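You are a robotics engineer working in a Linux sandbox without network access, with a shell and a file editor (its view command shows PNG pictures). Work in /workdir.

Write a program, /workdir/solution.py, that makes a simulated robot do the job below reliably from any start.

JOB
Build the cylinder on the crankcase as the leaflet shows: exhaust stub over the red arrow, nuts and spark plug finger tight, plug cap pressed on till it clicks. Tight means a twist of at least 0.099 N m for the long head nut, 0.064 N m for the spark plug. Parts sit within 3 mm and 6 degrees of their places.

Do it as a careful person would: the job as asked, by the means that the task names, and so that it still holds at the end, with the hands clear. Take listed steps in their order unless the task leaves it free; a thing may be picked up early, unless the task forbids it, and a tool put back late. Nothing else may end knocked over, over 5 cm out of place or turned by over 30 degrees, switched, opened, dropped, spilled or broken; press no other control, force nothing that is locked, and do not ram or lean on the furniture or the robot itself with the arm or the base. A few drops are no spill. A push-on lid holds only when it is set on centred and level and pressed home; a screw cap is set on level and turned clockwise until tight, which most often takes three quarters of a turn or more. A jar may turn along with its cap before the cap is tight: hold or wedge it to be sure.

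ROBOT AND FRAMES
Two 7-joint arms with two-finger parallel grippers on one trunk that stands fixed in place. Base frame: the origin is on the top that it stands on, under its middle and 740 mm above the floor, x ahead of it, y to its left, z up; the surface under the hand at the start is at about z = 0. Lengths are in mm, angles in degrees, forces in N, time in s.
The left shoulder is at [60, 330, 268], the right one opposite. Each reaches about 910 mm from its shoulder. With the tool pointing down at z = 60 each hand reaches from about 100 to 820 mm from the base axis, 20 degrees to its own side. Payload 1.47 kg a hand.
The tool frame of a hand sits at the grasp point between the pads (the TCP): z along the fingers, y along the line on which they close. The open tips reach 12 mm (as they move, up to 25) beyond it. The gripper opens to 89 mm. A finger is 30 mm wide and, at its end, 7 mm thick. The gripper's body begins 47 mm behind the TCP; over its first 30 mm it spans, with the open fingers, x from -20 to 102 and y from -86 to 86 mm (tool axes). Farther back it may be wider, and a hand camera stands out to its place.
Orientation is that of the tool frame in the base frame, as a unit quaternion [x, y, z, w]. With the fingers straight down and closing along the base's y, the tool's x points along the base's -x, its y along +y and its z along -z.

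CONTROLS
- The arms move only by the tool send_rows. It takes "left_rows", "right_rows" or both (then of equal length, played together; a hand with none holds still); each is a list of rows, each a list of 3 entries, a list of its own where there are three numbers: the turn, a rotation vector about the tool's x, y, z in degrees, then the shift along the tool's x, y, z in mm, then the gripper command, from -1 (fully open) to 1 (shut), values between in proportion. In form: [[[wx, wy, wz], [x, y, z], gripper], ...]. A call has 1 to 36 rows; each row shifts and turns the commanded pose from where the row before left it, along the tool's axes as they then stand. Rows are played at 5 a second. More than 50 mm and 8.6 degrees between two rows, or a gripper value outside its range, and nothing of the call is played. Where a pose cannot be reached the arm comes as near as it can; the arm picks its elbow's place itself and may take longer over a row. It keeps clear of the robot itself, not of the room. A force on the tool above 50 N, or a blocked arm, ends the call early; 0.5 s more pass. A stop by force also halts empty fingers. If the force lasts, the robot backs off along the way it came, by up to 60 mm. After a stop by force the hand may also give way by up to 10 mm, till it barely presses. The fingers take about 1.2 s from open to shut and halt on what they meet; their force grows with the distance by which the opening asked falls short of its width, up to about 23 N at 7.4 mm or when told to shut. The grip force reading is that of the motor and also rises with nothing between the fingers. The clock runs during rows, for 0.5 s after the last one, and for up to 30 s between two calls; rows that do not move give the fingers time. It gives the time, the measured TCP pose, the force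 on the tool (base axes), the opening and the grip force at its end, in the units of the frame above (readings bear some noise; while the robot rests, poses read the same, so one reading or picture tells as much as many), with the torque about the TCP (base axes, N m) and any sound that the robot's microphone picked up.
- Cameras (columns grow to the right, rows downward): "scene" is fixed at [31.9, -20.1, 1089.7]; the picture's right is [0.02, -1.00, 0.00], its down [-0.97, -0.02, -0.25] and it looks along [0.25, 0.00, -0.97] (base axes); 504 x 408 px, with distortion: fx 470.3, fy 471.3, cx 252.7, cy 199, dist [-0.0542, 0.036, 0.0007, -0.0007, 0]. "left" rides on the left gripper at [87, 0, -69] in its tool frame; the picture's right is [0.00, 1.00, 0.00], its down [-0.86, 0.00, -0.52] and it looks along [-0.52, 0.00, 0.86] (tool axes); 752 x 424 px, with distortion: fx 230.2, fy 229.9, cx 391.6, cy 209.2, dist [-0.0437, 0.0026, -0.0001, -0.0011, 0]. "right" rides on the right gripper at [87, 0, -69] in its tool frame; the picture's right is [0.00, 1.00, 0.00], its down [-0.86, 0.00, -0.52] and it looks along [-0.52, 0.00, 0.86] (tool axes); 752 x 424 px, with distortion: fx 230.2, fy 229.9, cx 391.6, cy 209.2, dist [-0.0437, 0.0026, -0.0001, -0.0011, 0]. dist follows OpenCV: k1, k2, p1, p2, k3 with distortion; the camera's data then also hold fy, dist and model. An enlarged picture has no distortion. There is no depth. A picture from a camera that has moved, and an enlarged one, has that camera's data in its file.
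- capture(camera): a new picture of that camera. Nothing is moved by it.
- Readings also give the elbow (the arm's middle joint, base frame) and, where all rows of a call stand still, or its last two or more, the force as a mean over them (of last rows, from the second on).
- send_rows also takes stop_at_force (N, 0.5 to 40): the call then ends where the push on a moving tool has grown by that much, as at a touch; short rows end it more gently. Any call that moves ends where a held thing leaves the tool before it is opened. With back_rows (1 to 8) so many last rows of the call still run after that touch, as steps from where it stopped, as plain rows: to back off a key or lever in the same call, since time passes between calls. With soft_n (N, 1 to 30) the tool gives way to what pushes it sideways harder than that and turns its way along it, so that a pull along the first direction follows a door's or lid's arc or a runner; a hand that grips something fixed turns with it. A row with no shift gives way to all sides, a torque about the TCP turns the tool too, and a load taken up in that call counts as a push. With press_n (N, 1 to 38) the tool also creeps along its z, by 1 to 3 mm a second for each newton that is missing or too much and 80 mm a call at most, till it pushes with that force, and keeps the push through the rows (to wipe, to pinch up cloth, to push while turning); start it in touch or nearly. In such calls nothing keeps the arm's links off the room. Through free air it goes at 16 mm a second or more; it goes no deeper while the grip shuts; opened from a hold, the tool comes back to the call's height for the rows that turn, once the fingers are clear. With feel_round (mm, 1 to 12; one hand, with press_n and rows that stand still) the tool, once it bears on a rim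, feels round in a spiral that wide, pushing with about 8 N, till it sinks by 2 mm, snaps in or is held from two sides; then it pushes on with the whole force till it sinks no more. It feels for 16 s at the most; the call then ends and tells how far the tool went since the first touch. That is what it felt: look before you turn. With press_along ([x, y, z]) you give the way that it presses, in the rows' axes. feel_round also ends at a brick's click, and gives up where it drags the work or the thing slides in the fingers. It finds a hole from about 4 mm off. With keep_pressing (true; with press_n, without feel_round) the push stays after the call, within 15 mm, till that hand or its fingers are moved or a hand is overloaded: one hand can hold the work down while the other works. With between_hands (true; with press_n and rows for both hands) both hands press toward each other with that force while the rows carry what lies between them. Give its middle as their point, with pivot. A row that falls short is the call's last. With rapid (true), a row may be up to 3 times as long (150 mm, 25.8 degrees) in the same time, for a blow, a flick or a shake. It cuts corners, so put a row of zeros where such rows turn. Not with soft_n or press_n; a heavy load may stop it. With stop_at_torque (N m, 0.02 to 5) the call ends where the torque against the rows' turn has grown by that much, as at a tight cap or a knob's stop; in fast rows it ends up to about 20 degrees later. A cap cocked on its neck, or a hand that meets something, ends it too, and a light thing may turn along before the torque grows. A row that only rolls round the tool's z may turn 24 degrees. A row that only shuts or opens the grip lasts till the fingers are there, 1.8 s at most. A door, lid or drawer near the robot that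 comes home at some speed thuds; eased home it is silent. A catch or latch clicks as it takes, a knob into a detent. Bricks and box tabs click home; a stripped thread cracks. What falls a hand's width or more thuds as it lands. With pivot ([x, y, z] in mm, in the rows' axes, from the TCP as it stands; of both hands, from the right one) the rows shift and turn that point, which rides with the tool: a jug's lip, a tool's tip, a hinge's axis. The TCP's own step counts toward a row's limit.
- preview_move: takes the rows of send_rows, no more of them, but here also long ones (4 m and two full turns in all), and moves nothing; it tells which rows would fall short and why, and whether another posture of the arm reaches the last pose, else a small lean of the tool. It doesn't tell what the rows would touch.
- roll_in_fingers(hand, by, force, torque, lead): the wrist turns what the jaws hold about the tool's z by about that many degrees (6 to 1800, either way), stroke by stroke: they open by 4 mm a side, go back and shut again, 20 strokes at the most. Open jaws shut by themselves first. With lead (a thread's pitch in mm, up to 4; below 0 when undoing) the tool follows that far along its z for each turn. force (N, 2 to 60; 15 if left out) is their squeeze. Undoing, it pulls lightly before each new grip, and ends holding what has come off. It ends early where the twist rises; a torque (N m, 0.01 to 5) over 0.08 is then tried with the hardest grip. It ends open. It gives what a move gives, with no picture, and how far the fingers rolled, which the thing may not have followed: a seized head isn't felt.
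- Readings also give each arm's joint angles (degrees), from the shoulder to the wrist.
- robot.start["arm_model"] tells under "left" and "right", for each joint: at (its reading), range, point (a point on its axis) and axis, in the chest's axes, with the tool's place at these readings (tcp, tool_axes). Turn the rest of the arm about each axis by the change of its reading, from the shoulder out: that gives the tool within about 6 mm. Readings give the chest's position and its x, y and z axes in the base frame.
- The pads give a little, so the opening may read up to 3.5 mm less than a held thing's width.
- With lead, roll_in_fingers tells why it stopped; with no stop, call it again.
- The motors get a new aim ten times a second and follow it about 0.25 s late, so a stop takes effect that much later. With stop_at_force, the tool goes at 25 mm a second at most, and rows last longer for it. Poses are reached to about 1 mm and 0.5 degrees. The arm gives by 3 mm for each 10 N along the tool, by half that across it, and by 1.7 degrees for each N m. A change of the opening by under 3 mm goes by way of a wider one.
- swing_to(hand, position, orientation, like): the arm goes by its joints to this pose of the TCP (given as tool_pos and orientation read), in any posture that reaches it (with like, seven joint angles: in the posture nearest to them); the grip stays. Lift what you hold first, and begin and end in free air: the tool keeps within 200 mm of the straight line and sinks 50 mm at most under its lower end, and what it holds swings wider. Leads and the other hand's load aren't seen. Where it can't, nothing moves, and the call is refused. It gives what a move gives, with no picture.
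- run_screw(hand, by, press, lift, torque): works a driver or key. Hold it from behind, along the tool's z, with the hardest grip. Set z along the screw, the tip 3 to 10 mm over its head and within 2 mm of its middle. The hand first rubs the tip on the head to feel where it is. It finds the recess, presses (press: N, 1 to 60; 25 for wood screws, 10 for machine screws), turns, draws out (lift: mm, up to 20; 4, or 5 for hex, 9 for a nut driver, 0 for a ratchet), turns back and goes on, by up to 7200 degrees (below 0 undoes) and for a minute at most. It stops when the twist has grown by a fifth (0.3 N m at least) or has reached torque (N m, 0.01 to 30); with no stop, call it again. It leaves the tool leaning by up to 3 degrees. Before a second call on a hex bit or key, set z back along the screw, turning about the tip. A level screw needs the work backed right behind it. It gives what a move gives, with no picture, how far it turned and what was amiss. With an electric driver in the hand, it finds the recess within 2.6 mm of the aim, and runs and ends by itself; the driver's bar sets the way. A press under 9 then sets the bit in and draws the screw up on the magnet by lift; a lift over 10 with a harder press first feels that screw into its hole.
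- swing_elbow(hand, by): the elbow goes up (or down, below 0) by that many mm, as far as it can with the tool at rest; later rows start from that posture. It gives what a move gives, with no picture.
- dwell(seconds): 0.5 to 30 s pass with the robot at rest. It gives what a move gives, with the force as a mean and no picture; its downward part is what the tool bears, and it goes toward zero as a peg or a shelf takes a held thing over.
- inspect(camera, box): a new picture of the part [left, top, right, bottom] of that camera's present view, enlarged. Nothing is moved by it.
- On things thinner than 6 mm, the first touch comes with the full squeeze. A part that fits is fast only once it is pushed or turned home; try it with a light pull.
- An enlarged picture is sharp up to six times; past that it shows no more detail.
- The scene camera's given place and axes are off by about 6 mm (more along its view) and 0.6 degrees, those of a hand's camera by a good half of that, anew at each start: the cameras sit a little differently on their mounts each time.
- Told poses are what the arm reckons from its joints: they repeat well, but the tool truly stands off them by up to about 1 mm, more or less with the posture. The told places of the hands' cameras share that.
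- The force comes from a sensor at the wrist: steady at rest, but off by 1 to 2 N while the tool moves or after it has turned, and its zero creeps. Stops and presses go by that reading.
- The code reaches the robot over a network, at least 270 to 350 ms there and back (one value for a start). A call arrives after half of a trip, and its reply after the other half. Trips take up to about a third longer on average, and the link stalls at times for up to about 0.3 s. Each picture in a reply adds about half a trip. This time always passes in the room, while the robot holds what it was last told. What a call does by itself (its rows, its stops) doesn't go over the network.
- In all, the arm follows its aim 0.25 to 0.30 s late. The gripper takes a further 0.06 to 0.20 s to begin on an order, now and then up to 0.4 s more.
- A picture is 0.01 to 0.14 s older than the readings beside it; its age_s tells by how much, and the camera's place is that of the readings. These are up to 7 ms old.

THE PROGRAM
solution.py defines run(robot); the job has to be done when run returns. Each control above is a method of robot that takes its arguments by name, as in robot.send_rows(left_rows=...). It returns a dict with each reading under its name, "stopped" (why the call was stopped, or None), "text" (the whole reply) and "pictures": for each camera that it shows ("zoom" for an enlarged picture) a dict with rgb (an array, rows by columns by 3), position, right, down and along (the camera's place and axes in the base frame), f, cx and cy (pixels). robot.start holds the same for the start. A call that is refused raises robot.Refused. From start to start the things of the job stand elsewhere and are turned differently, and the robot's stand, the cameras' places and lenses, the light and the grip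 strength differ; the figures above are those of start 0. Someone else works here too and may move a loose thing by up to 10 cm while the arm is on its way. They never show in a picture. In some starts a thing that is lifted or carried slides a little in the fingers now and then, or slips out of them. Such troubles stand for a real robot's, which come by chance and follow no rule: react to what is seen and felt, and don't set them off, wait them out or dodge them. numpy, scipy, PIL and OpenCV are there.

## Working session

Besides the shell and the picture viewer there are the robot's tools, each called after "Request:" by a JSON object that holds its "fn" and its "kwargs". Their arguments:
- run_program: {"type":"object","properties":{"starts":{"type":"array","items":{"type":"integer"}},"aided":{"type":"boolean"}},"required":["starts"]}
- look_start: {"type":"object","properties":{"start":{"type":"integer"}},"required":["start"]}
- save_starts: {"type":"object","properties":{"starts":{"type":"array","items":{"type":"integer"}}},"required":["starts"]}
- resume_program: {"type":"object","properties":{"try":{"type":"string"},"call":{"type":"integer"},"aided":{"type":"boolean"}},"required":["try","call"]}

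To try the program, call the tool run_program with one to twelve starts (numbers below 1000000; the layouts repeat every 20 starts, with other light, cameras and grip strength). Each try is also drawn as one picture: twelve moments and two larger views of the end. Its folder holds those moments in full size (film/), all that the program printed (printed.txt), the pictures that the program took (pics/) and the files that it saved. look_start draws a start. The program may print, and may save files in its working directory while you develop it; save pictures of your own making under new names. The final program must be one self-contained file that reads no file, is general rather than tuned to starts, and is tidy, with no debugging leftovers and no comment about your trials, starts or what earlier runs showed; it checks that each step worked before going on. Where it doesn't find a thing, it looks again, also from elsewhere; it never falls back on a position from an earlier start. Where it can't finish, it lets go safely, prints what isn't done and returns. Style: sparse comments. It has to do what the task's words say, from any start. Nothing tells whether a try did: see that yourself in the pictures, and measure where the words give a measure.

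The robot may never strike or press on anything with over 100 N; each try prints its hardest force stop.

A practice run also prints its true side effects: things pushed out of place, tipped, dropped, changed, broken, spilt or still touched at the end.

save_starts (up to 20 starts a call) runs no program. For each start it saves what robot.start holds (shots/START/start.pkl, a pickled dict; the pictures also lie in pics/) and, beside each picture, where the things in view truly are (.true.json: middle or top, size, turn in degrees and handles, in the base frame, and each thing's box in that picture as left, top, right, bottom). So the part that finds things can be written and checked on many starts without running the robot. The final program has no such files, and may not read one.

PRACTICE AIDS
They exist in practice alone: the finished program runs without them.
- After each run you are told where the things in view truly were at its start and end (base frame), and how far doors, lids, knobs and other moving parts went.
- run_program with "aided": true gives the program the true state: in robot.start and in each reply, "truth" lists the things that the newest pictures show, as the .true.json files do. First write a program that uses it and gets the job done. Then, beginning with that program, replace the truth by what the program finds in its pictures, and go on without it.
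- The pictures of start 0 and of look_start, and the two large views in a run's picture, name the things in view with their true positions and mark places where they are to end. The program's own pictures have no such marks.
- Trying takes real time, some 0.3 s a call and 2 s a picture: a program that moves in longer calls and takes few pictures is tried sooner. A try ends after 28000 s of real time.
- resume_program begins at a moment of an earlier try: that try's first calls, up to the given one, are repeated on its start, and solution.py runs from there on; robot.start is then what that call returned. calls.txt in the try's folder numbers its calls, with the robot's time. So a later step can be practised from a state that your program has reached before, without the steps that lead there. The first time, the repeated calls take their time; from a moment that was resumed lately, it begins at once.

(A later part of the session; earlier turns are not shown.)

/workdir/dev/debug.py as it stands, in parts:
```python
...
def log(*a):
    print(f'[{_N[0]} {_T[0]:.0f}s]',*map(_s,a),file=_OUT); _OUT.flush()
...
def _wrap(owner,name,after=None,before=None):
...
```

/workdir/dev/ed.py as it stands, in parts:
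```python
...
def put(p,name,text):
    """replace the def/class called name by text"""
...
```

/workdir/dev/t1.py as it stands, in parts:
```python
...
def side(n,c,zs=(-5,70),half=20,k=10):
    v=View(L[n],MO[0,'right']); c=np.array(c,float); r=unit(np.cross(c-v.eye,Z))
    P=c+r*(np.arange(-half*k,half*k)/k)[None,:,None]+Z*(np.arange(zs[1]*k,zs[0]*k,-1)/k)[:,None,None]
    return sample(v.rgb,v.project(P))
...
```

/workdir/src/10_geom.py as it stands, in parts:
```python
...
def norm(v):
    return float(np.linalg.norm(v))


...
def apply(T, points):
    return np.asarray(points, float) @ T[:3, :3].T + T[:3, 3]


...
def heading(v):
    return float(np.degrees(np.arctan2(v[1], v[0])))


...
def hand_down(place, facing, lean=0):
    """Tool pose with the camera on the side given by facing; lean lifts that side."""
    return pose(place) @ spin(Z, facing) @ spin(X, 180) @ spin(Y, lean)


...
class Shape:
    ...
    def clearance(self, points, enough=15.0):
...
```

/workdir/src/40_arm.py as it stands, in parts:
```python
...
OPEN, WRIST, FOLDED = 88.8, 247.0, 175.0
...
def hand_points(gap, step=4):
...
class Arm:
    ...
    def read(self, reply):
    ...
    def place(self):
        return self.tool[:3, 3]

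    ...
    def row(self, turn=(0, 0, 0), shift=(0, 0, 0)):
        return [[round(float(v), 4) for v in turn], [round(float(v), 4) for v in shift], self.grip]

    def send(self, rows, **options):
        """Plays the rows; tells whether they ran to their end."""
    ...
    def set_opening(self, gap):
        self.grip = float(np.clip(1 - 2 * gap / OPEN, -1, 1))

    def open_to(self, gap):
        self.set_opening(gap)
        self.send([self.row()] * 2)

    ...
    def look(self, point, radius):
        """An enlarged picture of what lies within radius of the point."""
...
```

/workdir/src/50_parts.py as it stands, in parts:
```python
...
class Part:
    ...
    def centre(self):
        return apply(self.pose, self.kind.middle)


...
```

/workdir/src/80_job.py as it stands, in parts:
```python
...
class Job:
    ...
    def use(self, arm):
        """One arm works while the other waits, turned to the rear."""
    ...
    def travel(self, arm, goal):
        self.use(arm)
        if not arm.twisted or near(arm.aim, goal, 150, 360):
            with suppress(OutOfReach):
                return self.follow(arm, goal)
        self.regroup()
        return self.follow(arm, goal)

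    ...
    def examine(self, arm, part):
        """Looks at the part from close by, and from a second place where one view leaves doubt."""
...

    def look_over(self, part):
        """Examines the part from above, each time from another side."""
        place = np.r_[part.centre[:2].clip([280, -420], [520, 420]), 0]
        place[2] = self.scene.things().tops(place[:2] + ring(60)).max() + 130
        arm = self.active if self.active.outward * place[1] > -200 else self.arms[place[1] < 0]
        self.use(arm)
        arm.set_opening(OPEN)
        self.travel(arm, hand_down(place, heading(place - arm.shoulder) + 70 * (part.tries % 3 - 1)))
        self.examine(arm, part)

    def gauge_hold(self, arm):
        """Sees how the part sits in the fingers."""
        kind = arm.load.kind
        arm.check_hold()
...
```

```bash
cd /workdir && cat dev/debug.py dev/limit.py dev/all.sh dev/o.sh dev/ed.py dev/build.py
```

```text
# ---- development only ----
import pickle, sys, traceback, time as _time
_OUT=open('out.txt','w'); _N=[0]; _T=[0.0]; _V=[0]; _TRUTH=[None]; _T0=_time.time()
np.set_printoptions(precision=1,suppress=True,linewidth=200)
def ps(T): return f'{T[:3,3]} y{heading(T[:3,0]):.0f} t{tilt_of(T):.1f}'+(f' az{heading(T[:3,2]):.0f}' if 15<tilt_of(T)<170 else '')
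def _s(x):
    if isinstance(x,np.ndarray) and x.shape==(4,4): return ps(x)
    if isinstance(x,(float,np.floating)): return round(float(x),2)
    return x
def log(*a):
    print(f'[{_N[0]} {_T[0]:.0f}s]',*map(_s,a),file=_OUT); _OUT.flush()
_SEEN=set()
class Spy:
    def __init__(s,r): s.r=r; s.start=r.start; s.Refused=r.Refused
    def __getattr__(s,n):
        if n.startswith('__'): raise AttributeError(n)
        def f(**k):
            _N[0]+=1
            try: r=getattr(s.r,n)(**k)
            except s.Refused as e:
                log('  REFUSED',n,e); raise
            _T[0]=r.get('time',_T[0]); _TRUTH[0]=r.get('truth',_TRUTH[0])
            ex=[l.split('; the commanded')[0].replace('the force on the tool changed by as much as was asked','touch') for l in r['text'].split('\n') if not l.startswith(('left_','right_','chest','time','head pan')) and 'joints allow' not in l and 'of its own' not in l and 'every row is in reach' not in l]
            side=k.get('hand') or ('left' if 'left_rows' in k else 'right')
            ex+=['settle'] if n=='dwell' else []
            ex+=[f"by {k['by']:.0f} {r[side+'_joint angles']}"] if n=='swing_elbow' else []
            ex=[l for l in ex if not l.startswith(('hardest','stops so')) or (l not in _SEEN and not _SEEN.add(l))]
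            if ex or r['stopped']: log('  >',n,{a:b for a,b in k.items() if 'rows' not in a and n=='send_rows'},ex,*[r.get(side+x) for x in('_tool_pos','_wrist_force','_finger_gap')])
            return r
        return f
_picture=Arm.picture
def _pic(self,*a):
    v=_picture(self,*a); _V[0]+=1; v.id=_V[0]; v.truth=_TRUTH[0]
    pickle.dump(dict(png=cv2.imencode('.png',v.rgb.astype('u1'))[1],f=v.f,centre=v.centre,told=v.told,mount=self.mount,tool=self.tool,gap=self.gap,case=self.case,side=self.side,call=_N[0],balance=self.balance,truth=_TRUTH[0],held=self.held,wide=not a,by=[f.name for f in traceback.extract_stack()][-6:-1]),open(f'v{v.id:03d}.pkl','wb'))
    return v
Arm.picture=_pic
def _wrap(owner,name,after=None,before=None):
    old=owner[name] if isinstance(owner,dict) else getattr(owner,name)
    def f(*a,**k):
        if before: before(*a,**k)
        t=_time.process_time(); r=old(*a,**k); t=_time.process_time()-t
        if after: after(r,t,*a,**k)
        return r
    if isinstance(owner,dict): owner[name]=f
    else: setattr(owner,name,f)
_NAMES={'head':'cylinder head','plug cap':'plug cap','spark plug':'spark'}
def _tr(kind,T):
    if not _TRUTH[0] or T is None: return ''
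    c=apply(T,kind.middle+(-8*X if kind is barrel else 0)); ts=[t for t in _TRUTH[0] if _NAMES.get(kind.name,kind.name) in t['name']]
    if not ts: return 'TRUE none'
    t=min(ts,key=lambda t:norm(t['centre']-c)); return f"TRUE d{t['centre']-c} y{wrap(t['yaw']+90):.0f} t{t['tilt']}"
_M=[]
_wrap(globals(),'match',lambda r,t,v,s,T:_M.append((r,T)))
_wrap(Scene,'recognise',lambda r,t,s,v,k,p,g=None:log(' rec',k.name,f'v{v.id}',p,r[0],r[1],_tr(k,r[1]),f'{t:.1f}s'))
_wrap(Scene,'triangulated',lambda r,t,s,k,v,p:log(' tri',r,_tr(k,r)))
_wrap(Job,'gauge_camera',lambda r,t,j,a,c:log('cal',a.side,a.mount,a.case))
_wrap(globals(),'calibrate',lambda r,t,*a:log('calibrate miss',r[2]))
_wrap(globals(),'find_leaflet',lambda r,t,*a:log('leaflet',r))
_wrap(Job,'find_crankcase',lambda r,t,*a:log('crankcase',r,_M[-1][0],f'{t:.1f}s'))
_wrap(Scene,'scan',lambda r,t,s,w,l:log('scan',f'v{w.id}','missing',[(k.name,s.missing(k)) for k in STEPS if s.missing(k)],f'{t:.1f}s'))
_wrap(globals(),'plan_grasp',lambda r,t,*a:log(' plan',r.arm.side,r.grip.use,r.cost,r.way[-1],'open',r.grip.opening,'->',r.goal@r.grip.hand,f'{t:.1f}s'))
_wrap(globals(),'route',lambda r,t,*a:t>1 and log('  route',len(r),f'{t:.1f}s'))
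_H=[None]
def _gb(j,a): _H[0]=a.held; _M.clear()
_wrap(Job,'gauge_hold',lambda r,t,j,a:log(' hold',f'v{_V[0]}',np.array([m[0]*100 for m in _M]).round(),apply(a.held,a.load.kind.middle)-apply(_H[0],a.load.kind.middle),turn_of(a.held@inv(_H[0])),a.gap,_tr(a.load.kind,a.tool@a.held),f'{t:.1f}s'),_gb)
_wrap(Job,'lower',lambda r,t,j,a,g:log(' lowered',inv(a.case)@a.tool@a.held,a.joints))
_wrap(Job,'grasp',lambda r,t,j,p,pl:log(' grasped',pl.arm.gap,(pl.arm.held-inv(pl.grip.hand))[:3,3],pl.arm.joints))
_wrap(Job,'put_down',lambda r,t,j,a,g:log(' put down',g,a.joints))
_wrap(Job,'seen_at',lambda r,t,j,a,k,g,*p:log(' check',f'v{_V[0]}',r,best_of(_M)[0],inv(a.case@g)@best_of(_M)[1],_tr(k,a.case@g)),lambda *a:_M.clear())
_MSG=[None]; _print=print
def print(*a,**k):
    if not k: _MSG[0]=a[0]
    _print(*a,**k)
_wrap(Job,'recover',None,lambda j:log('RECOVER',_MSG[0],j.active.tool,j.active.gap,j.active.joints))
_wrap(Job,'relocate',lambda r,t,j,a:log(' relocate',f'v{_V[0]}',np.array([m[0]*100 for m in _M]).round(),best_of(_M)[1],_M[-1][1],f'{t:.1f}s'),lambda *a:_M.clear())
def _save(j):
    rs=j.robot; j.robot=None
    for a in j.arms: a.robot=None
    st=dict(arms=[{k:v for k,v in a.__dict__.items() if k not in('reply','lens','load')}|dict(lens={k:v for k,v in a.lens.items() if k!='rgb'}) for a in j.arms],active=j.active and j.active.side,case=j.scene.case,leaflet=j.scene.leaflet.solids,done=[k.name for k in j.scene.done],parts=[(p.kind.name,p.pose) for p in j.scene.parts],n=_N[0],v=_V[0])
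    j.robot=rs
    for a in j.arms: a.robot=rs
    pickle.dump(st,open(f'state{_N[0]}.pkl','wb'))
_wrap(Job,'step',None,lambda j,k,s:(log('==',k.name,f'real {_time.time()-_T0:.0f}'),_save(j)))
_snd=Arm.send
def _send(a,rows,**o):
    T=a.aim
    for w,d,_ in rows: T=T@pose(d,w)
    r=_snd(a,rows,**o)
    if not r and not a.reply['stopped'] and 'press_n' not in o: log('  SHORT',T,'at',a.tool,a.joints,[l[:90] for l in a.reply['text'].split('\n') if 'joints allow' in l or 'of its own' in l])
    return r
Arm.send=_send
_run=run
def run(robot):
    try: _run(Spy(robot))
    except BaseException as e: log(traceback.format_exc()[-1500:] if not isinstance(e,RuntimeError) else e); print("DEV ABORT",repr(e))
    finally: log('end',f'real {_time.time()-_T0:.0f}')

_R=[0]; _MAXR=[12]; _MAXT=[5000]
def _lim(j):
    _R[0]+=1
    if _R[0]>_MAXR[0]: raise RuntimeError('too many recoveries')
_wrap(Job,'recover',None,_lim)
def _lim2(j,k,s):
    if _time.time()-_T0>_MAXT[0]: raise RuntimeError('time')
_wrap(Job,'fit',None,_lim2)
cd /workdir; (python3 dev/mock.py 0 1 2 3 4 5 6 7 8 9 > /tmp/m1.txt 2>&1 & python3 dev/mock.py 10 11 12 13 14 15 16 17 18 19 > /tmp/m2.txt 2>&1; wait; cat /tmp/m1.txt /tmp/m2.txt | sed 's/no hand can get at the/NOGRASP/g; s/wash://g; s/dowe:/d:/g; s/gask:/g:/g; s/nut:/n:/g')
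# o.sh start [from [to]] : compact log of the last run of that start
d=$(ls -d runs/*_start$1 | tail -1); [ -d "runs/$1" ] && d=runs/$1
grep '^\[' $d/out.txt | awk -v a=${2:-0} -v b=${3:-99999} '{n=substr($1,2)+0; if(n>=a&&n<=b)print}' | sed "s/ \+/ /g; s/\[ /[/g; s/send_rows //; s/'stop_at_force': /F/; s/stopped in row //; s/ (left hand)//; s/ (right hand)//; s/ t180.0//g; s/ [0-9.]*s$//; s/'//g; s/TRUE d/T/; s/ y-\?0 t0.0//; s/,//g" | cut -c1-${W:-200}
def sub(p,*pairs):
    import glob
    p=glob.glob(f'/workdir/src/{p}*')[0] if p[0].isdigit() else p
    s=open(p).read()
    for a,b in zip(pairs[::2],pairs[1::2]):
        assert s.count(a)==1,(p,a,s.count(a))
        s=s.replace(a,b)
    open(p,'w').write(s)
def put(p,name,text):
    """replace the def/class called name by text"""
    import glob,re
    p=glob.glob(f'/workdir/src/{p}*')[0]; L=open(p).read().split('\n')
    k=[i for i,l in enumerate(L) if re.match(rf' *(def|class) {name}\b',l)]; assert len(k)==1,(name,k); k=k[0]
    ind=len(L[k])-len(L[k].lstrip()); e=k+1
    while e<len(L) and (not L[e].strip() or len(L[e])-len(L[e].lstrip())>ind): e+=1
    while not L[e-1].strip(): e-=1
    new=text.strip('\n').split('\n') if text.strip() else []
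    if not new:
        while k and not L[k-1].strip(): k-=1
    open(p,'w').write('\n'.join(L[:k]+new+L[e:]))
import sys,glob
# usage: build.py [extra files...]   (no extra = final build)
s=''.join(open(f).read() for f in sorted(glob.glob('/workdir/src/*.py')))
for f in sys.argv[1:]: s+='\n'+open('/workdir/dev/'+f+'.py').read()
compile(s,'solution.py','exec')
open('/workdir/solution.py','w').write(s)
print(len(s.split('\n')),'lines')
```

```bash
cd /workdir && cat > /tmp/e.py <<'EOF'
exec(open('dev/ed.py').read())
put('80','look_over','''
    def look_over(self, part):
        """Examines the part from as close above as there is room, each time from another side."""
        x, y = part.centre[:2].clip([280, -420], [520, 420])
        arm = self.active if self.active.outward * y > -200 else self.arms[int(y < 0)]
        self.use(arm)
        arm.set_opening(OPEN)
        facing = heading([x, y, 0] - arm.shoulder) + 70 * (part.tries % 3 - 1)
        things, hand = self.scene.things(), np.vstack(hand_points(OPEN, 10))
        stands = [hand_down([x, y, height], facing) for height in (150, 200, 260, 330)]
        self.travel(arm, max(stands, key=lambda T: things.clearance(apply(T, hand), 25)))
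        self.examine(arm, part)
''')
EOF
python3 /tmp/e.py
cat > dev/probe.py <<'EOF'

def _probe(r,t,j,arm,kind):
    if kind is nut and j.scene.done.count(nut) not in (0,3): return
    def yaw():
        arm.look(arm.place,30)
        return [(round(t['centre'][2],1),t['yaw']) for t in _TRUTH[0] or [] if norm(t['centre'][:2]-arm.place[:2])<6 and ('nut' in t['name'] or 'spark' in t['name'])]
    a=yaw(); g=arm.grip
    arm.open_to(0); w=arm.wound; t0=arm.reply[arm.side+'_wrist_torque']
    if w>150: 
        arm.grip=g; arm.send([arm.row()]*2+[arm.row(-Z*20)]*3); arm.open_to(0); w=arm.wound
    ok=arm.send([arm.row(Z*0.6)]*30,stop_at_torque=0.105 if kind is nut else 0.07)
    t1=arm.reply[arm.side+'_wrist_torque']; w=arm.wound-w
    arm.grip=g; arm.send([arm.row()]*2)
    log('PROBE',kind.name,'ran through' if ok else 'stopped',w,t0[2],str(t1[2]),a,yaw())
_wrap(Job,'tighten',_probe)
EOF
python3 dev/build.py debug limit probe; sh dev/all.sh | cut -c1-260
```

```text
1999 lines
0 sim 1008 cpu 57 d:r8 d:r33 g:r22 barr:r1 g:l1 head:r5 l3 l9 l16 l23 n:l0 n:l27 n:lstand35/59 n:l5 n:rstand24/42 n:r2 plug:l1 cap:l7 []
1 sim 934 cpu 48 d:r8 d:rstand20/44 d:r8 g:r16 barr:r4 g:l1 head:r0 l11 l17 l24 l58 n:l19 n:l12 n:l17 n:r1 plug:r3 cap:r0 []
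2 sim 1000 cpu 48 d:r20 d:l36 g:r22 barr:r1 g:l1 head:r5 r12 l13 l20 l29 n:l9 n:l9 n:r0 n:rstand37/65 n:r4 plug:r3 cap:rstand20/61 cap:r0 []
3 sim 958 cpu 40 d:r8 d:r9 g:l49 barr:l1 g:l1 head:r16 r5 r4 r10 l13 n:r6 n:r1 n:r4 n:rstand50/32 n:r1 plug:r3 cap:l18 []
4 sim 904 cpu 33 d:r8 d:r8 g:l49 barr:l2 g:l1 head:r19 r0 r0 r11 l11 n:l7 n:l1 n:l3 n:l23 plug:l2 cap:r0 []
5 sim 1014 cpu 50 d:r8 d:rstand30/52 d:r8 g:r22 barr:r7 g:l1 head:r7 l7 l13 l20 l27 n:lstand19/51 n:l0 n:l12 n:l19 n:rstand19/53 n:r0 plug:l10 cap:r0 []
6 sim 942 cpu 37 d:l19 d:l8 g:r28 barr:r2 g:l1 head:r12 r0 r10 l10 l17 n:l13 n:r7 n:r1 n:r3 plug:r3 cap:r0 []
7 sim 1020 cpu 59 d:r27 d:l15 g:r28 barr:r8 g:l1 head:r11 r0 r10 l10 l17 n:l9 n:l11 n:r0 n:rstand50/45 n:r4 plug:rstand35/55 plug:r0 cap:r0 []
8 sim 988 cpu 46 d:rstand19/68 d:r8 d:l9 g:r22 barr:r1 g:l1 head:r7 l3 l9 l16 l23 n:l38 n:l1 n:l14 n:rstand19/48 n:r0 plug:r3 cap:r6 []
9 sim 1022 cpu 45 d:r12 d:r8 g:r28 barr:r5 g:l1 head:l10 l0 l3 l10 l22 n:l16 n:r0 n:rstand50/25 n:r4 n:rstand50/35 n:r0 plug:r38 cap:rshift35/81 cap:rstand24/4 cap:r0 []
10 sim 895 cpu 38 d:r9 d:r41 g:r28 barr:r12 g:l1 head:l5 l4 l7 l14 l21 n:l5 n:l24 n:l16 n:r6 plug:r3 cap:l22 []
11 sim 1020 cpu 66 d:l30 d:l8 g:r28 barr:r8 g:l1 head:r12 r0 r10 l11 l22 n:r28 n:r3 n:r6 n:rshift19/107 n:rstand35/17 n:r0 plug:l20 cap:l13 []
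12 sim 928 cpu 33 d:r8 d:r8 g:r22 barr:r1 g:l1 head:r3 l3 l9 l16 l28 n:l4 n:l12 n:l10 n:l2 plug:r0 cap:l30 []
13 sim 992 cpu 41 d:r27 d:r11 g:r28 barr:r13 g:l1 head:r14 r5 r14 l13 l20 n:l4 n:l2 n:l12 n:r0 plug:r8 cap:lshift18/90 cap:lstand35/7 cap:l0 []
14 sim 894 cpu 32 d:r34 d:r8 g:r22 barr:r2 g:l1 head:l1 l3 l9 l16 l23 n:l10 n:l2 n:l16 n:r2 plug:l18 cap:l0 []
15 sim 950 cpu 43 d:r47 d:l24 g:r28 barr:r10 g:l1 head:r11 r4 r10 l14 l21 n:l7 n:l1 n:l10 n:r7 plug:r2 cap:r5 []
16 sim 1060 cpu 82 d:rstand37/60 d:r8 d:lstand20/103 d:l9 g:r23 barr:r3 g:l1 head:r5 l17 l22 l28 l33 n:l9 n:l8 n:l51 n:r0 plug:r3 cap:rshift0/86 cap:rstand35/0 cap:r14 []
17 sim 1022 cpu 44 d:r8 d:l52 g:r29 barr:r8 g:l1 head:r11 r0 r10 l10 l17 n:l0 n:l1 n:r6 n:l27 plug:lshift0/73 plug:lstand35/1 plug:l1 cap:l0 []
18 sim 922 cpu 36 d:r8 d:r8 g:r28 barr:r8 g:l1 head:r12 r4 r10 l14 l21 n:l0 n:l2 n:r11 n:l9 plug:l9 cap:l0 []
19 sim 969 cpu 58 d:r14 d:r8 g:r16 barr:r0 g:l1 head:r0 l9 l16 l23 l54 n:l13 n:l7 n:r18 cap:rstand20/53 n:rstand30/31 n:r2 plug:r9 cap:r0 []
```

```bash
cd /workdir && rm -rf /tmp/src_027 && cp -r src /tmp/src_027 && python3 dev/build.py debug limit probe && (nohup sh -c 'nice python3 dev/rnd.py 0 60 drop > /tmp/r_drop.txt 2>&1; nice python3 dev/rnd.py 0 60 move > /tmp/r_move.txt 2>&1' >/dev/null 2>&1 &)
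```

```text
1999 lines
```

Request:
{"fn": "run_program", "kwargs": {"starts": [220,221,223,227,228,229,231,233,235,236,237,239], "aided": true}}

```text
start 220: the program ran to its end; ended at 2485 s after 858 calls; force stops 0; side effects: none; picture: runs/027_start220/film.png
truly, at the start (base frame, mm): green base gasket middle [233.0, 295.0, 18.0], turned -90.0 degrees; black cylinder barrel middle [359.0, 160.0, 43.0], turned -90.0 degrees; copper head gasket middle [360.0, 295.0, 18.0], turned -90.0 degrees; cylinder head middle [233.0, 173.0, 22.0], turned 122.0 degrees; hollow dowel middle [150.0, 40.0, 7.0], turned -176.0 degrees; hollow dowel middle [363.0, 17.0, 17.0], turned -82.0 degrees; head washer middle [210.0, -140.0, 18.0], turned -90.0 degrees; head washer middle [210.0, -195.0, 18.0], turned -90.0 degrees; head washer middle [210.0, -250.0, 18.0], turned -90.0 degrees; head washer middle [210.0, -305.0, 18.0], turned -90.0 degrees; long head nut middle [142.0, -271.0, 7.0], turned 82.0 degrees; long head nut middle [307.0, -322.0, 20.0], turned 155.0 degrees; long head nut middle [457.0, -356.0, 7.0], turned 87.0 degrees; long head nut middle [413.0, -17.0, 20.0], turned 121.0 degrees; spark plug middle [138.0, -126.0, 32.0], turned 120.0 degrees; red plug cap middle [332.0, -173.0, 38.0], turned 31.0 degrees
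truly, at the end (base frame, mm): green base gasket middle [250.0, -12.0, 73.0], turned -90.0 degrees; black cylinder barrel middle [242.0, -12.0, 106.0], turned -90.0 degrees; copper head gasket middle [250.0, -12.0, 140.0], turned -180.0 degrees; cylinder head middle [250.0, -12.0, 152.0], turned 89.0 degrees; hollow dowel middle [279.0, -41.0, 72.0], turned 154.0 degrees; hollow dowel middle [221.0, 18.0, 72.0], turned -54.0 degrees; head washer middle [221.0, 18.0, 165.0], turned -75.0 degrees; head washer middle [279.0, -40.0, 165.0], turned -76.0 degrees; head washer middle [280.0, 17.0, 165.0], turned -76.0 degrees; head washer middle [221.0, -40.0, 165.0], turned -75.0 degrees; long head nut middle [142.0, -271.0, 7.0], turned 82.0 degrees; long head nut middle [279.0, -41.0, 176.0], turned -76.0 degrees; long head nut middle [279.0, 17.0, 176.0], turned 6.0 degrees; long head nut middle [221.0, 18.0, 176.0], turned -165.0 degrees; spark plug middle [138.0, -126.0, 32.0], turned 120.0 degrees; red plug cap middle [332.0, -173.0, 38.0], turned 31.0 degrees
the dowel is not where it was seen; trying again
no hand can get at the nut; trying again
no hand can get at the nut; trying again
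no hand can get at the nut; trying again
no grasp was found for the nut; trying again
no hand can get at the nut; trying again
no hand can get at the nut; trying again
no hand can get at the nut; trying again
no hand can get at the nut; trying again
no hand can get at the nut; trying again
DEV ABORT RuntimeError('time')

start 221: the program ran to its end; ended at 1419 s after 482 calls; force stops 0; side effects: none; picture: runs/027_start221/film.png
truly, at the start (base frame, mm): green base gasket middle [283.0, 245.0, 18.0], turned -90.0 degrees; black cylinder barrel middle [441.0, 55.0, 43.0], turned 90.0 degrees; copper head gasket middle [410.0, 245.0, 18.0], turned -90.0 degrees; cylinder head middle [201.0, 124.0, 21.0], turned 117.0 degrees; hollow dowel middle [261.0, -423.0, 17.0], turned -162.0 degrees; hollow dowel middle [346.0, -235.0, 17.0], turned -34.0 degrees; head washer middle [260.0, -190.0, 18.0], turned -90.0 degrees; head washer middle [260.0, -245.0, 18.0], turned -90.0 degrees; head washer middle [260.0, -300.0, 18.0], turned -90.0 degrees; head washer middle [260.0, -355.0, 18.0], turned -90.0 degrees; long head nut middle [290.0, -255.0, 20.0], turned 167.0 degrees; long head nut middle [437.0, -243.0, 20.0], turned 124.0 degrees; long head nut middle [302.0, -165.0, 20.0], turned -81.0 degrees; long head nut middle [222.0, -204.0, 20.0], turned 114.0 degrees; spark plug middle [501.0, -301.0, 32.0], turned 160.0 degrees; red plug cap middle [453.0, -131.0, 38.0], turned 8.0 degrees
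truly, at the end (base frame, mm): green base gasket middle [300.0, -61.0, 73.0], turned -90.0 degrees; black cylinder barrel middle [293.0, -61.0, 106.0], turned -89.0 degrees; copper head gasket middle [301.0, -61.0, 140.0], turned 0.0 degrees; cylinder head middle [301.0, -60.0, 152.0], turned 89.0 degrees; hollow dowel middle [330.0, -89.0, 72.0], turned -82.0 degrees; hollow dowel middle [271.0, -32.0, 72.0], turned 6.0 degrees; head washer middle [272.0, -31.0, 165.0], turned -77.0 degrees; head washer middle [329.0, -89.0, 165.0], turned -93.0 degrees; head washer middle [329.0, -31.0, 165.0], turned -76.0 degrees; head washer middle [272.0, -89.0, 165.0], turned -30.0 degrees; long head nut middle [329.0, -31.0, 176.0], turned -98.0 degrees; long head nut middle [272.0, -89.0, 176.0], turned -95.0 degrees; long head nut middle [271.0, -31.0, 176.0], turned 90.0 degrees; long head nut middle [330.0, -89.0, 176.0], turned -132.0 degrees; spark plug middle [301.0, -60.0, 173.0], turned -59.0 degrees; red plug cap middle [301.0, -60.0, 196.0], turned 37.0 degrees
the right arm stopped in row 11 (right hand): the held thing left the tool; the commanded pose is now the measured one; trying again
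the left arm stopped in row 14 (left hand): the held thing left the tool; the commanded pose is now the measured one; trying again
The cylinder is built.

start 223: the program ran to its end; ended at 1281 s after 400 calls; force stops 0; side effects: none; picture: runs/027_start223/film.png
truly, at the start (base frame, mm): green base gasket middle [283.0, 395.0, 18.0], turned -90.0 degrees; black cylinder barrel middle [409.0, 260.0, 43.0], turned -90.0 degrees; copper head gasket middle [410.0, 395.0, 18.0], turned -90.0 degrees; cylinder head middle [201.0, 249.0, 21.0], turned -115.0 degrees; hollow dowel middle [359.0, -11.0, 17.0], turned 50.0 degrees; hollow dowel middle [299.0, -144.0, 17.0], turned -46.0 degrees; head washer middle [260.0, -40.0, 18.0], turned -90.0 degrees; head washer middle [260.0, -95.0, 18.0], turned -90.0 degrees; head washer middle [260.0, -150.0, 18.0], turned -90.0 degrees; head washer middle [260.0, -205.0, 18.0], turned -90.0 degrees; long head nut middle [338.0, -269.0, 20.0], turned -109.0 degrees; long head nut middle [180.0, 164.0, 10.0], turned 56.0 degrees; long head nut middle [470.0, 67.0, 20.0], turned -131.0 degrees; long head nut middle [402.0, -319.0, 7.0], turned 76.0 degrees; spark plug middle [213.0, -66.0, 42.0], turned -105.0 degrees; red plug cap middle [290.0, -263.0, 38.0], turned -79.0 degrees
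truly, at the end (base frame, mm): green base gasket middle [299.0, 90.0, 73.0], turned 180.0 degrees; black cylinder barrel middle [292.0, 89.0, 106.0], turned -90.0 degrees; copper head gasket middle [300.0, 89.0, 140.0], turned -180.0 degrees; cylinder head middle [299.0, 89.0, 152.0], turned -90.0 degrees; hollow dowel middle [328.0, 61.0, 72.0], turned -6.0 degrees; hollow dowel middle [271.0, 118.0, 72.0], turned -24.0 degrees; head washer middle [271.0, 118.0, 165.0], turned -74.0 degrees; head washer middle [328.0, 60.0, 165.0], turned -91.0 degrees; head washer middle [328.0, 118.0, 165.0], turned -75.0 degrees; head washer middle [271.0, 61.0, 165.0], turned -72.0 degrees; long head nut middle [329.0, 119.0, 176.0], turned 22.0 degrees; long head nut middle [271.0, 119.0, 176.0], turned 138.0 degrees; long head nut middle [329.0, 61.0, 176.0], turned 23.0 degrees; long head nut middle [271.0, 61.0, 176.0], turned 68.0 degrees; spark plug middle [299.0, 89.0, 173.0], turned -106.0 degrees; red plug cap middle [299.0, 89.0, 196.0], turned -49.0 degrees
The cylinder is built.

start 227: the program ran to its end; ended at 1408 s after 456 calls; force stops 0; side effects: none; picture: runs/027_start227/film.png
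truly, at the start (base frame, mm): green base gasket middle [283.0, 345.0, 18.0], turned -90.0 degrees; black cylinder barrel middle [409.0, 210.0, 43.0], turned -90.0 degrees; copper head gasket middle [410.0, 345.0, 18.0], turned -90.0 degrees; cylinder head middle [251.0, 217.0, 22.0], turned 177.0 degrees; hollow dowel middle [378.0, -153.0, 17.0], turned 55.0 degrees; hollow dowel middle [172.0, -140.0, 7.0], turned -74.0 degrees; head washer middle [260.0, -90.0, 18.0], turned -90.0 degrees; head washer middle [260.0, -145.0, 18.0], turned -90.0 degrees; head washer middle [260.0, -200.0, 18.0], turned -90.0 degrees; head washer middle [260.0, -255.0, 18.0], turned -90.0 degrees; long head nut middle [297.0, -187.0, 20.0], turned 141.0 degrees; long head nut middle [353.0, -241.0, 20.0], turned 90.0 degrees; long head nut middle [412.0, 26.0, 20.0], turned 95.0 degrees; long head nut middle [262.0, -374.0, 7.0], turned -5.0 degrees; spark plug middle [150.0, -109.0, 9.0], turned -1.0 degrees; red plug cap middle [457.0, -321.0, 38.0], turned 6.0 degrees
truly, at the end (base frame, mm): green base gasket middle [301.0, 41.0, 73.0], turned -91.0 degrees; black cylinder barrel middle [292.0, 41.0, 106.0], turned -90.0 degrees; copper head gasket middle [300.0, 42.0, 140.0], turned 180.0 degrees; cylinder head middle [301.0, 42.0, 152.0], turned -90.0 degrees; hollow dowel middle [272.0, 70.0, 72.0], turned 77.0 degrees; hollow dowel middle [330.0, 12.0, 72.0], turned -41.0 degrees; head washer middle [272.0, 70.0, 165.0], turned -76.0 degrees; head washer middle [330.0, 12.0, 165.0], turned -75.0 degrees; head washer middle [329.0, 70.0, 165.0], turned -63.0 degrees; head washer middle [271.0, 12.0, 165.0], turned -75.0 degrees; long head nut middle [330.0, 12.0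, 176.0], turned -15.0 degrees; long head nut middle [330.0, 70.0, 176.0], turned -142.0 degrees; long head nut middle [272.0, 70.0, 176.0], turned 180.0 degrees; long head nut middle [272.0, 12.0, 176.0], turned -141.0 degrees; spark plug middle [301.0, 42.0, 173.0], turned 47.0 degrees; red plug cap middle [301.0, 42.0, 196.0], turned 66.0 degrees
the barrel is not where it was seen; trying again
The cylinder is built.

start 228: the program ran to its end; ended at 1626 s after 519 calls; force stops 0; side effects: none; picture: runs/027_start228/film.png
truly, at the start (base frame, mm): green base gasket middle [233.0, 295.0, 18.0], turned -90.0 degrees; black cylinder barrel middle [359.0, 160.0, 43.0], turned -90.0 degrees; copper head gasket middle [360.0, 295.0, 18.0], turned -90.0 degrees; cylinder head middle [199.0, 182.0, 22.0], turned 69.0 degrees; hollow dowel middle [130.0, -126.0, 7.0], turned -21.0 degrees; hollow dowel middle [444.0, 59.0, 7.0], turned -173.0 degrees; head washer middle [210.0, -140.0, 18.0], turned -90.0 degrees; head washer middle [210.0, -195.0, 18.0], turned -90.0 degrees; head washer middle [210.0, -250.0, 18.0], turned -90.0 degrees; head washer middle [210.0, -305.0, 18.0], turned -90.0 degrees; long head nut middle [124.0, 7.0, 10.0], turned 168.0 degrees; long head nut middle [273.0, -415.0, 10.0], turned -22.0 degrees; long head nut middle [330.0, -182.0, 20.0], turned 92.0 degrees; long head nut middle [428.0, -46.0, 20.0], turned 48.0 degrees; spark plug middle [381.0, 16.0, 42.0], turned 50.0 degrees; red plug cap middle [305.0, -117.0, 38.0], turned -178.0 degrees
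truly, at the end (base frame, mm): green base gasket middle [250.0, -10.0, 73.0], turned -90.0 degrees; black cylinder barrel middle [242.0, -9.0, 106.0], turned -90.0 degrees; copper head gasket middle [250.0, -10.0, 140.0], turned -179.0 degrees; cylinder head middle [249.0, -10.0, 152.0], turned 90.0 degrees; hollow dowel middle [279.0, -39.0, 72.0], turned 66.0 degrees; head washer middle [221.0, 19.0, 165.0], turned -75.0 degrees; head washer middle [279.0, -38.0, 165.0], turned -75.0 degrees; head washer middle [279.0, 20.0, 165.0], turned -75.0 degrees; head washer middle [221.0, -39.0, 165.0], turned -74.0 degrees; long head nut middle [221.0, 19.0, 176.0], turned -117.0 degrees; long head nut middle [221.0, -39.0, 176.0], turned 147.0 degrees; long head nut middle [279.0, 20.0, 176.0], turned -98.0 degrees; long head nut middle [279.0, -38.0, 176.0], turned -87.0 degrees; spark plug middle [249.0, -10.0, 173.0], turned 46.0 degrees; red plug cap middle [249.0, -10.0, 196.0], turned -162.0 degrees; crankcase stand middle [250.0, -10.0, 93.0], turned -90.0 degrees
the dowel is not where it was seen; trying again
the dowel is not where it was seen; trying again
the spark plug would not go on; trying again
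The cylinder is built.

start 229: the program ran to its end; ended at 808 s after 328 calls; force stops 0; side effects: te nut is still touched; picture: runs/027_start229/film.png
truly, at the start (base frame, mm): green base gasket middle [283.0, 345.0, 18.0], turned -90.0 degrees; black cylinder barrel middle [437.0, 187.0, 43.0], turned -76.0 degrees; copper head gasket middle [410.0, 345.0, 18.0], turned -90.0 degrees; cylinder head middle [275.0, 210.0, 22.0], turned -90.0 degrees; hollow dowel middle [162.0, -61.0, 7.0], turned 28.0 degrees; hollow dowel middle [169.0, 117.0, 7.0], turned 162.0 degrees; head washer middle [260.0, -90.0, 18.0], turned -90.0 degrees; head washer middle [260.0, -145.0, 18.0], turned -90.0 degrees; head washer middle [260.0, -200.0, 18.0], turned -90.0 degrees; head washer middle [260.0, -255.0, 18.0], turned -90.0 degrees; long head nut middle [421.0, -332.0, 20.0], turned 100.0 degrees; long head nut middle [504.0, -168.0, 7.0], turned -91.0 degrees; long head nut middle [179.0, -248.0, 10.0], turned -99.0 degrees; long head nut middle [501.0, -110.0, 7.0], turned -86.0 degrees; spark plug middle [302.0, -305.0, 42.0], turned -23.0 degrees; red plug cap middle [287.0, -381.0, 10.0], turned -3.0 degrees
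truly, at the end (base frame, mm): green base gasket middle [300.0, 41.0, 73.0], turned -91.0 degrees; black cylinder barrel middle [292.0, 40.0, 106.0], turned -91.0 degrees; copper head gasket middle [299.0, 40.0, 140.0], turned -179.0 degrees; cylinder head middle [299.0, 40.0, 152.0], turned -90.0 degrees; hollow dowel middle [271.0, 70.0, 72.0], turned 7.0 degrees; hollow dowel middle [328.0, 11.0, 72.0], turned 146.0 degrees; head washer middle [270.0, 70.0, 165.0], turned -76.0 degrees; head washer middle [328.0, 11.0, 165.0], turned -75.0 degrees; head washer middle [328.0, 69.0, 165.0], turned -60.0 degrees; head washer middle [270.0, 12.0, 165.0], turned -76.0 degrees; long head nut middle [328.0, 11.0, 176.0], turned -119.0 degrees; long head nut middle [504.0, -168.0, 7.0], turned -91.0 degrees; long head nut middle [270.0, 69.0, 176.0], turned 17.0 degrees; long head nut middle [413.0, -26.0, 204.0], turned 174.0 degrees; spark plug middle [302.0, -305.0, 42.0], turned -23.0 degrees; red plug cap middle [287.0, -381.0, 10.0], turned -3.0 degrees
it found no way there; nothing moved; trying again
it found no way there; nothing moved; trying again
it found no way there; nothing moved; trying again
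it found no way there; nothing moved; trying again
it found no way there; nothing moved; trying again
it found no way there; nothing moved; trying again
it found no way there; nothing moved; trying again
it found no way there; nothing moved; trying again
it found no way there; nothing moved; trying again
it found no way there; nothing moved; trying again
it found no way there; nothing moved; trying again
it found no way there; nothing moved; trying again
Stopped: the nut could not be fitted. Not done: 2 x nut, 1 x spark plug, 1 x plug cap.
The hand could not be drawn back: it found no way there; nothing moved.

start 231: the program ran to its end; ended at 1430 s after 457 calls; force stops 0; side effects: none; picture: runs/027_start231/film.png
truly, at the start (base frame, mm): green base gasket middle [283.0, 345.0, 18.0], turned -90.0 degrees; black cylinder barrel middle [442.0, 190.0, 43.0], turned -12.0 degrees; copper head gasket middle [410.0, 345.0, 18.0], turned -90.0 degrees; cylinder head middle [196.0, 221.0, 20.0], turned 164.0 degrees; hollow dowel middle [322.0, -92.0, 17.0], turned 162.0 degrees; hollow dowel middle [292.0, -292.0, 17.0], turned 8.0 degrees; head washer middle [260.0, -90.0, 18.0], turned -90.0 degrees; head washer middle [260.0, -145.0, 18.0], turned -90.0 degrees; head washer middle [260.0, -200.0, 18.0], turned -90.0 degrees; head washer middle [260.0, -255.0, 18.0], turned -90.0 degrees; long head nut middle [242.0, 138.0, 20.0], turned -38.0 degrees; long head nut middle [442.0, 53.0, 20.0], turned -50.0 degrees; long head nut middle [489.0, -295.0, 10.0], turned -62.0 degrees; long head nut middle [198.0, -146.0, 7.0], turned -46.0 degrees; spark plug middle [223.0, -279.0, 42.0], turned -40.0 degrees; red plug cap middle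 [222.0, -218.0, 38.0], turned -160.0 degrees
truly, at the end (base frame, mm): green base gasket middle [299.0, 41.0, 73.0], turned -90.0 degrees; black cylinder barrel middle [292.0, 40.0, 106.0], turned -90.0 degrees; copper head gasket middle [299.0, 41.0, 140.0], turned -179.0 degrees; cylinder head middle [299.0, 41.0, 152.0], turned -91.0 degrees; hollow dowel middle [270.0, 69.0, 72.0], turned 142.0 degrees; hollow dowel middle [328.0, 11.0, 72.0], turned 37.0 degrees; head washer middle [270.0, 70.0, 165.0], turned -78.0 degrees; head washer middle [328.0, 11.0, 165.0], turned -76.0 degrees; head washer middle [328.0, 69.0, 165.0], turned -62.0 degrees; head washer middle [269.0, 12.0, 165.0], turned -75.0 degrees; long head nut middle [270.0, 69.0, 176.0], turned 43.0 degrees; long head nut middle [328.0, 11.0, 176.0], turned 48.0 degrees; long head nut middle [328.0, 69.0, 176.0], turned 146.0 degrees; long head nut middle [270.0, 11.0, 176.0], turned 144.0 degrees; spark plug middle [299.0, 41.0, 173.0], turned -16.0 degrees; red plug cap middle [299.0, 41.0, 196.0], turned -130.0 degrees
The cylinder is built.

start 233: the program ran to its end; ended at 1393 s after 446 calls; force stops 0; side effects: none; picture: runs/027_start233/film.png
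truly, at the start (base frame, mm): green base gasket middle [283.0, 345.0, 18.0], turned -90.0 degrees; black cylinder barrel middle [362.0, 206.0, 43.0], turned -1.0 degrees; copper head gasket middle [410.0, 345.0, 18.0], turned -90.0 degrees; cylinder head middle [205.0, 228.0, 21.0], turned -102.0 degrees; hollow dowel middle [413.0, -367.0, 7.0], turned 56.0 degrees; hollow dowel middle [491.0, -269.0, 7.0], turned -39.0 degrees; head washer middle [260.0, -90.0, 18.0], turned -90.0 degrees; head washer middle [260.0, -145.0, 18.0], turned -90.0 degrees; head washer middle [260.0, -200.0, 18.0], turned -90.0 degrees; head washer middle [260.0, -255.0, 18.0], turned -90.0 degrees; long head nut middle [421.0, 87.0, 20.0], turned -61.0 degrees; long head nut middle [433.0, -194.0, 20.0], turned 41.0 degrees; long head nut middle [465.0, -54.0, 20.0], turned 134.0 degrees; long head nut middle [365.0, -281.0, 20.0], turned -70.0 degrees; spark plug middle [411.0, 46.0, 42.0], turned 36.0 degrees; red plug cap middle [182.0, -307.0, 10.0], turned 92.0 degrees
truly, at the end (base frame, mm): green base gasket middle [302.0, 39.0, 73.0], turned -90.0 degrees; black cylinder barrel middle [293.0, 39.0, 106.0], turned -88.0 degrees; copper head gasket middle [301.0, 40.0, 140.0], turned -179.0 degrees; cylinder head middle [302.0, 40.0, 152.0], turned -89.0 degrees; hollow dowel middle [331.0, 11.0, 72.0], turned 108.0 degrees; hollow dowel middle [272.0, 68.0, 72.0], turned 9.0 degrees; head washer middle [272.0, 68.0, 165.0], turned -74.0 degrees; head washer middle [331.0, 12.0, 165.0], turned -69.0 degrees; head washer middle [329.0, 70.0, 165.0], turned -59.0 degrees; head washer middle [273.0, 10.0, 165.0], turned -74.0 degrees; long head nut middle [271.0, 68.0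, 176.0], turned 0.0 degrees; long head nut middle [329.0, 69.0, 176.0], turned 116.0 degrees; long head nut middle [331.0, 12.0, 176.0], turned -70.0 degrees; long head nut middle [273.0, 10.0, 176.0], turned 55.0 degrees; spark plug middle [302.0, 40.0, 173.0], turned 31.0 degrees; red plug cap middle [302.0, 40.0, 196.0], turned 3.0 degrees
The cylinder is built.

start 235: the program ran to its end; ended at 1310 s after 408 calls; force stops 0; side effects: none; picture: runs/027_start235/film.png
truly, at the start (base frame, mm): green base gasket middle [283.0, 345.0, 18.0], turned -90.0 degrees; black cylinder barrel middle [422.0, 200.0, 43.0], turned 139.0 degrees; copper head gasket middle [410.0, 345.0, 18.0], turned -90.0 degrees; cylinder head middle [218.0, 214.0, 22.0], turned 63.0 degrees; hollow dowel middle [166.0, -240.0, 7.0], turned -110.0 degrees; hollow dowel middle [415.0, -357.0, 7.0], turned -102.0 degrees; head washer middle [260.0, -90.0, 18.0], turned -90.0 degrees; head washer middle [260.0, -145.0, 18.0], turned -90.0 degrees; head washer middle [260.0, -200.0, 18.0], turned -90.0 degrees; head washer middle [260.0, -255.0, 18.0], turned -90.0 degrees; long head nut middle [163.0, 58.0, 10.0], turned 165.0 degrees; long head nut middle [448.0, 90.0, 20.0], turned 110.0 degrees; long head nut middle [334.0, -267.0, 20.0], turned 46.0 degrees; long head nut middle [466.0, -184.0, 20.0], turned -60.0 degrees; spark plug middle [357.0, -135.0, 42.0], turned 164.0 degrees; red plug cap middle [342.0, -339.0, 38.0], turned -31.0 degrees
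truly, at the end (base frame, mm): green base gasket middle [299.0, 40.0, 73.0], turned -90.0 degrees; black cylinder barrel middle [292.0, 38.0, 106.0], turned -90.0 degrees; copper head gasket middle [300.0, 39.0, 140.0], turned -180.0 degrees; cylinder head middle [299.0, 39.0, 152.0], turned 90.0 degrees; hollow dowel middle [328.0, 10.0, 72.0], turned -90.0 degrees; hollow dowel middle [270.0, 68.0, 72.0], turned -28.0 degrees; head washer middle [271.0, 68.0, 165.0], turned -63.0 degrees; head washer middle [328.0, 10.0, 165.0], turned -74.0 degrees; head washer middle [337.0, 58.0, 159.0], turned -104.0 degrees; head washer middle [270.0, 10.0, 165.0], turned -74.0 degrees; long head nut middle [270.0, 68.0, 176.0], turned -107.0 degrees; long head nut middle [328.0, 10.0, 176.0], turned -135.0 degrees; long head nut middle [270.0, 10.0, 176.0], turned -171.0 degrees; long head nut middle [328.0, 68.0, 174.0], turned 27.0 degrees; spark plug middle [299.0, 39.0, 173.0], turned -157.0 degrees; red plug cap middle [299.0, 39.0, 197.0], turned 29.0 degrees
The cylinder is built.

start 236: the program ran to its end; ended at 1578 s after 463 calls; force stops 0; side effects: none; picture: runs/027_start236/film.png
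truly, at the start (base frame, mm): green base gasket middle [233.0, 295.0, 18.0], turned -90.0 degrees; black cylinder barrel middle [279.0, 140.0, 43.0], turned 10.0 degrees; copper head gasket middle [360.0, 295.0, 18.0], turned -90.0 degrees; cylinder head middle [123.0, 155.0, 18.0], turned -19.0 degrees; hollow dowel middle [171.0, -334.0, 17.0], turned -108.0 degrees; head washer middle [210.0, -140.0, 18.0], turned -90.0 degrees; head washer middle [210.0, -195.0, 18.0], turned -90.0 degrees; head washer middle [210.0, -250.0, 18.0], turned -90.0 degrees; head washer middle [210.0, -305.0, 18.0], turned -90.0 degrees; long head nut middle [413.0, -344.0, 20.0], turned -100.0 degrees; long head nut middle [261.0, -358.0, 20.0], turned 162.0 degrees; long head nut middle [411.0, -174.0, 20.0], turned 110.0 degrees; long head nut middle [258.0, -191.0, 20.0], turned 89.0 degrees; spark plug middle [388.0, -111.0, 42.0], turned -83.0 degrees; red plug cap middle [456.0, -21.0, 21.0], turned 155.0 degrees; crankcase stand middle [250.0, -10.0, 93.0], turned -90.0 degrees
truly, at the end (base frame, mm): green base gasket middle [250.0, -10.0, 73.0], turned -90.0 degrees; black cylinder barrel middle [243.0, -10.0, 106.0], turned -90.0 degrees; copper head gasket middle [250.0, -10.0, 140.0], turned 180.0 degrees; cylinder head middle [251.0, -9.0, 152.0], turned 90.0 degrees; hollow dowel middle [222.0, 19.0, 72.0], turned -59.0 degrees; head washer middle [221.0, 19.0, 165.0], turned -75.0 degrees; head washer middle [279.0, -39.0, 165.0], turned -74.0 degrees; head washer middle [280.0, 19.0, 165.0], turned -74.0 degrees; head washer middle [222.0, -39.0, 165.0], turned -76.0 degrees; long head nut middle [222.0, -39.0, 176.0], turned 53.0 degrees; long head nut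 middle [280.0, 19.0, 176.0], turned -81.0 degrees; long head nut middle [280.0, -39.0, 176.0], turned -159.0 degrees; long head nut middle [222.0, 19.0, 176.0], turned 177.0 degrees; spark plug middle [251.0, -9.0, 173.0], turned -1.0 degrees; red plug cap middle [251.0, -9.0, 196.0], turned -161.0 degrees; crankcase stand middle [251.0, -10.0, 93.0], turned -90.0 degrees
The cylinder is built.

start 237: the program ran to its end; ended at 1708 s after 569 calls; force stops 0; side effects: none; picture: runs/027_start237/film.png
truly, at the start (base frame, mm): green base gasket middle [283.0, 345.0, 18.0], turned -90.0 degrees; black cylinder barrel middle [409.0, 210.0, 43.0], turned -90.0 degrees; copper head gasket middle [410.0, 345.0, 18.0], turned -90.0 degrees; cylinder head middle [172.0, 201.0, 17.0], turned -88.0 degrees; hollow dowel middle [356.0, -301.0, 17.0], turned -68.0 degrees; hollow dowel middle [204.0, -119.0, 7.0], turned -100.0 degrees; head washer middle [260.0, -90.0, 18.0], turned -90.0 degrees; head washer middle [260.0, -145.0, 18.0], turned -90.0 degrees; head washer middle [260.0, -200.0, 18.0], turned -90.0 degrees; head washer middle [260.0, -255.0, 18.0], turned -90.0 degrees; long head nut middle [196.0, -301.0, 10.0], turned -105.0 degrees; long head nut middle [451.0, 103.0, 20.0], turned 112.0 degrees; long head nut middle [342.0, -331.0, 20.0], turned 0.0 degrees; long head nut middle [177.0, -63.0, 10.0], turned -122.0 degrees; spark plug middle [513.0, -167.0, 16.0], turned 149.0 degrees; red plug cap middle [223.0, -82.0, 38.0], turned 151.0 degrees
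truly, at the end (base frame, mm): green base gasket middle [300.0, 40.0, 73.0], turned -90.0 degrees; black cylinder barrel middle [292.0, 40.0, 106.0], turned -90.0 degrees; copper head gasket middle [300.0, 40.0, 140.0], turned -180.0 degrees; cylinder head middle [301.0, 40.0, 152.0], turned -90.0 degrees; hollow dowel middle [329.0, 11.0, 72.0], turned -23.0 degrees; hollow dowel middle [271.0, 69.0, 72.0], turned -53.0 degrees; head washer middle [272.0, 69.0, 165.0], turned -78.0 degrees; head washer middle [329.0, 11.0, 165.0], turned -79.0 degrees; head washer middle [330.0, 69.0, 165.0], turned -70.0 degrees; head washer middle [271.0, 11.0, 165.0], turned -75.0 degrees; long head nut middle [271.0, 11.0, 176.0], turned -28.0 degrees; long head nut middle [329.0, 11.0, 176.0], turned -142.0 degrees; long head nut middle [329.0, 69.0, 176.0], turned 141.0 degrees; long head nut middle [271.0, 69.0, 176.0], turned -27.0 degrees; spark plug middle [301.0, 40.0, 173.0], turned 160.0 degrees; red plug cap middle [301.0, 40.0, 196.0], turned 166.0 degrees
the base gasket is not on its seat; trying again
the spark plug is not where it was seen; trying again
The cylinder is built.

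start 239: the program ran to its end; ended at 1601 s after 423 calls; force stops 0; side effects: none; picture: runs/027_start239/film.png
truly, at the start (base frame, mm): green base gasket middle [283.0, 245.0, 18.0], turned -90.0 degrees; black cylinder barrel middle [409.0, 110.0, 43.0], turned -90.0 degrees; copper head gasket middle [410.0, 245.0, 18.0], turned -90.0 degrees; cylinder head middle [205.0, 111.0, 21.0], turned 108.0 degrees; hollow dowel middle [452.0, -36.0, 17.0], turned -155.0 degrees; hollow dowel middle [349.0, -199.0, 17.0], turned 10.0 degrees; head washer middle [260.0, -190.0, 18.0], turned -90.0 degrees; head washer middle [260.0, -245.0, 18.0], turned -90.0 degrees; head washer middle [260.0, -300.0, 18.0], turned -90.0 degrees; head washer middle [260.0, -355.0, 18.0], turned -90.0 degrees; long head nut middle [491.0, 24.0, 10.0], turned 45.0 degrees; long head nut middle [190.0, -390.0, 7.0], turned -80.0 degrees; long head nut middle [425.0, -228.0, 20.0], turned 104.0 degrees; long head nut middle [421.0, -305.0, 20.0], turned 28.0 degrees; spark plug middle [354.0, -167.0, 42.0], turned -168.0 degrees; red plug cap middle [212.0, -422.0, 38.0], turned -51.0 degrees
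truly, at the end (base frame, mm): green base gasket middle [299.0, -59.0, 73.0], turned -90.0 degrees; black cylinder barrel middle [293.0, -59.0, 106.0], turned -91.0 degrees; copper head gasket middle [300.0, -59.0, 140.0], turned -90.0 degrees; cylinder head middle [300.0, -58.0, 152.0], turned 90.0 degrees; hollow dowel middle [329.0, -88.0, 72.0], turned -166.0 degrees; hollow dowel middle [271.0, -30.0, 72.0], turned 22.0 degrees; head washer middle [272.0, -30.0, 165.0], turned -75.0 degrees; head washer middle [330.0, -88.0, 165.0], turned -76.0 degrees; head washer middle [330.0, -30.0, 165.0], turned -75.0 degrees; head washer middle [272.0, -88.0, 165.0], turned -30.0 degrees; long head nut middle [329.0, -88.0, 176.0], turned 130.0 degrees; long head nut middle [271.0, -88.0, 176.0], turned 83.0 degrees; long head nut middle [271.0, -30.0, 176.0], turned -118.0 degrees; long head nut middle [329.0, -30.0, 176.0], turned 158.0 degrees; spark plug middle [300.0, -58.0, 173.0], turned -150.0 degrees; red plug cap middle [300.0, -58.0, 196.0], turned 8.0 degrees
the dowel is not where it was seen; trying again
The cylinder is built.
```

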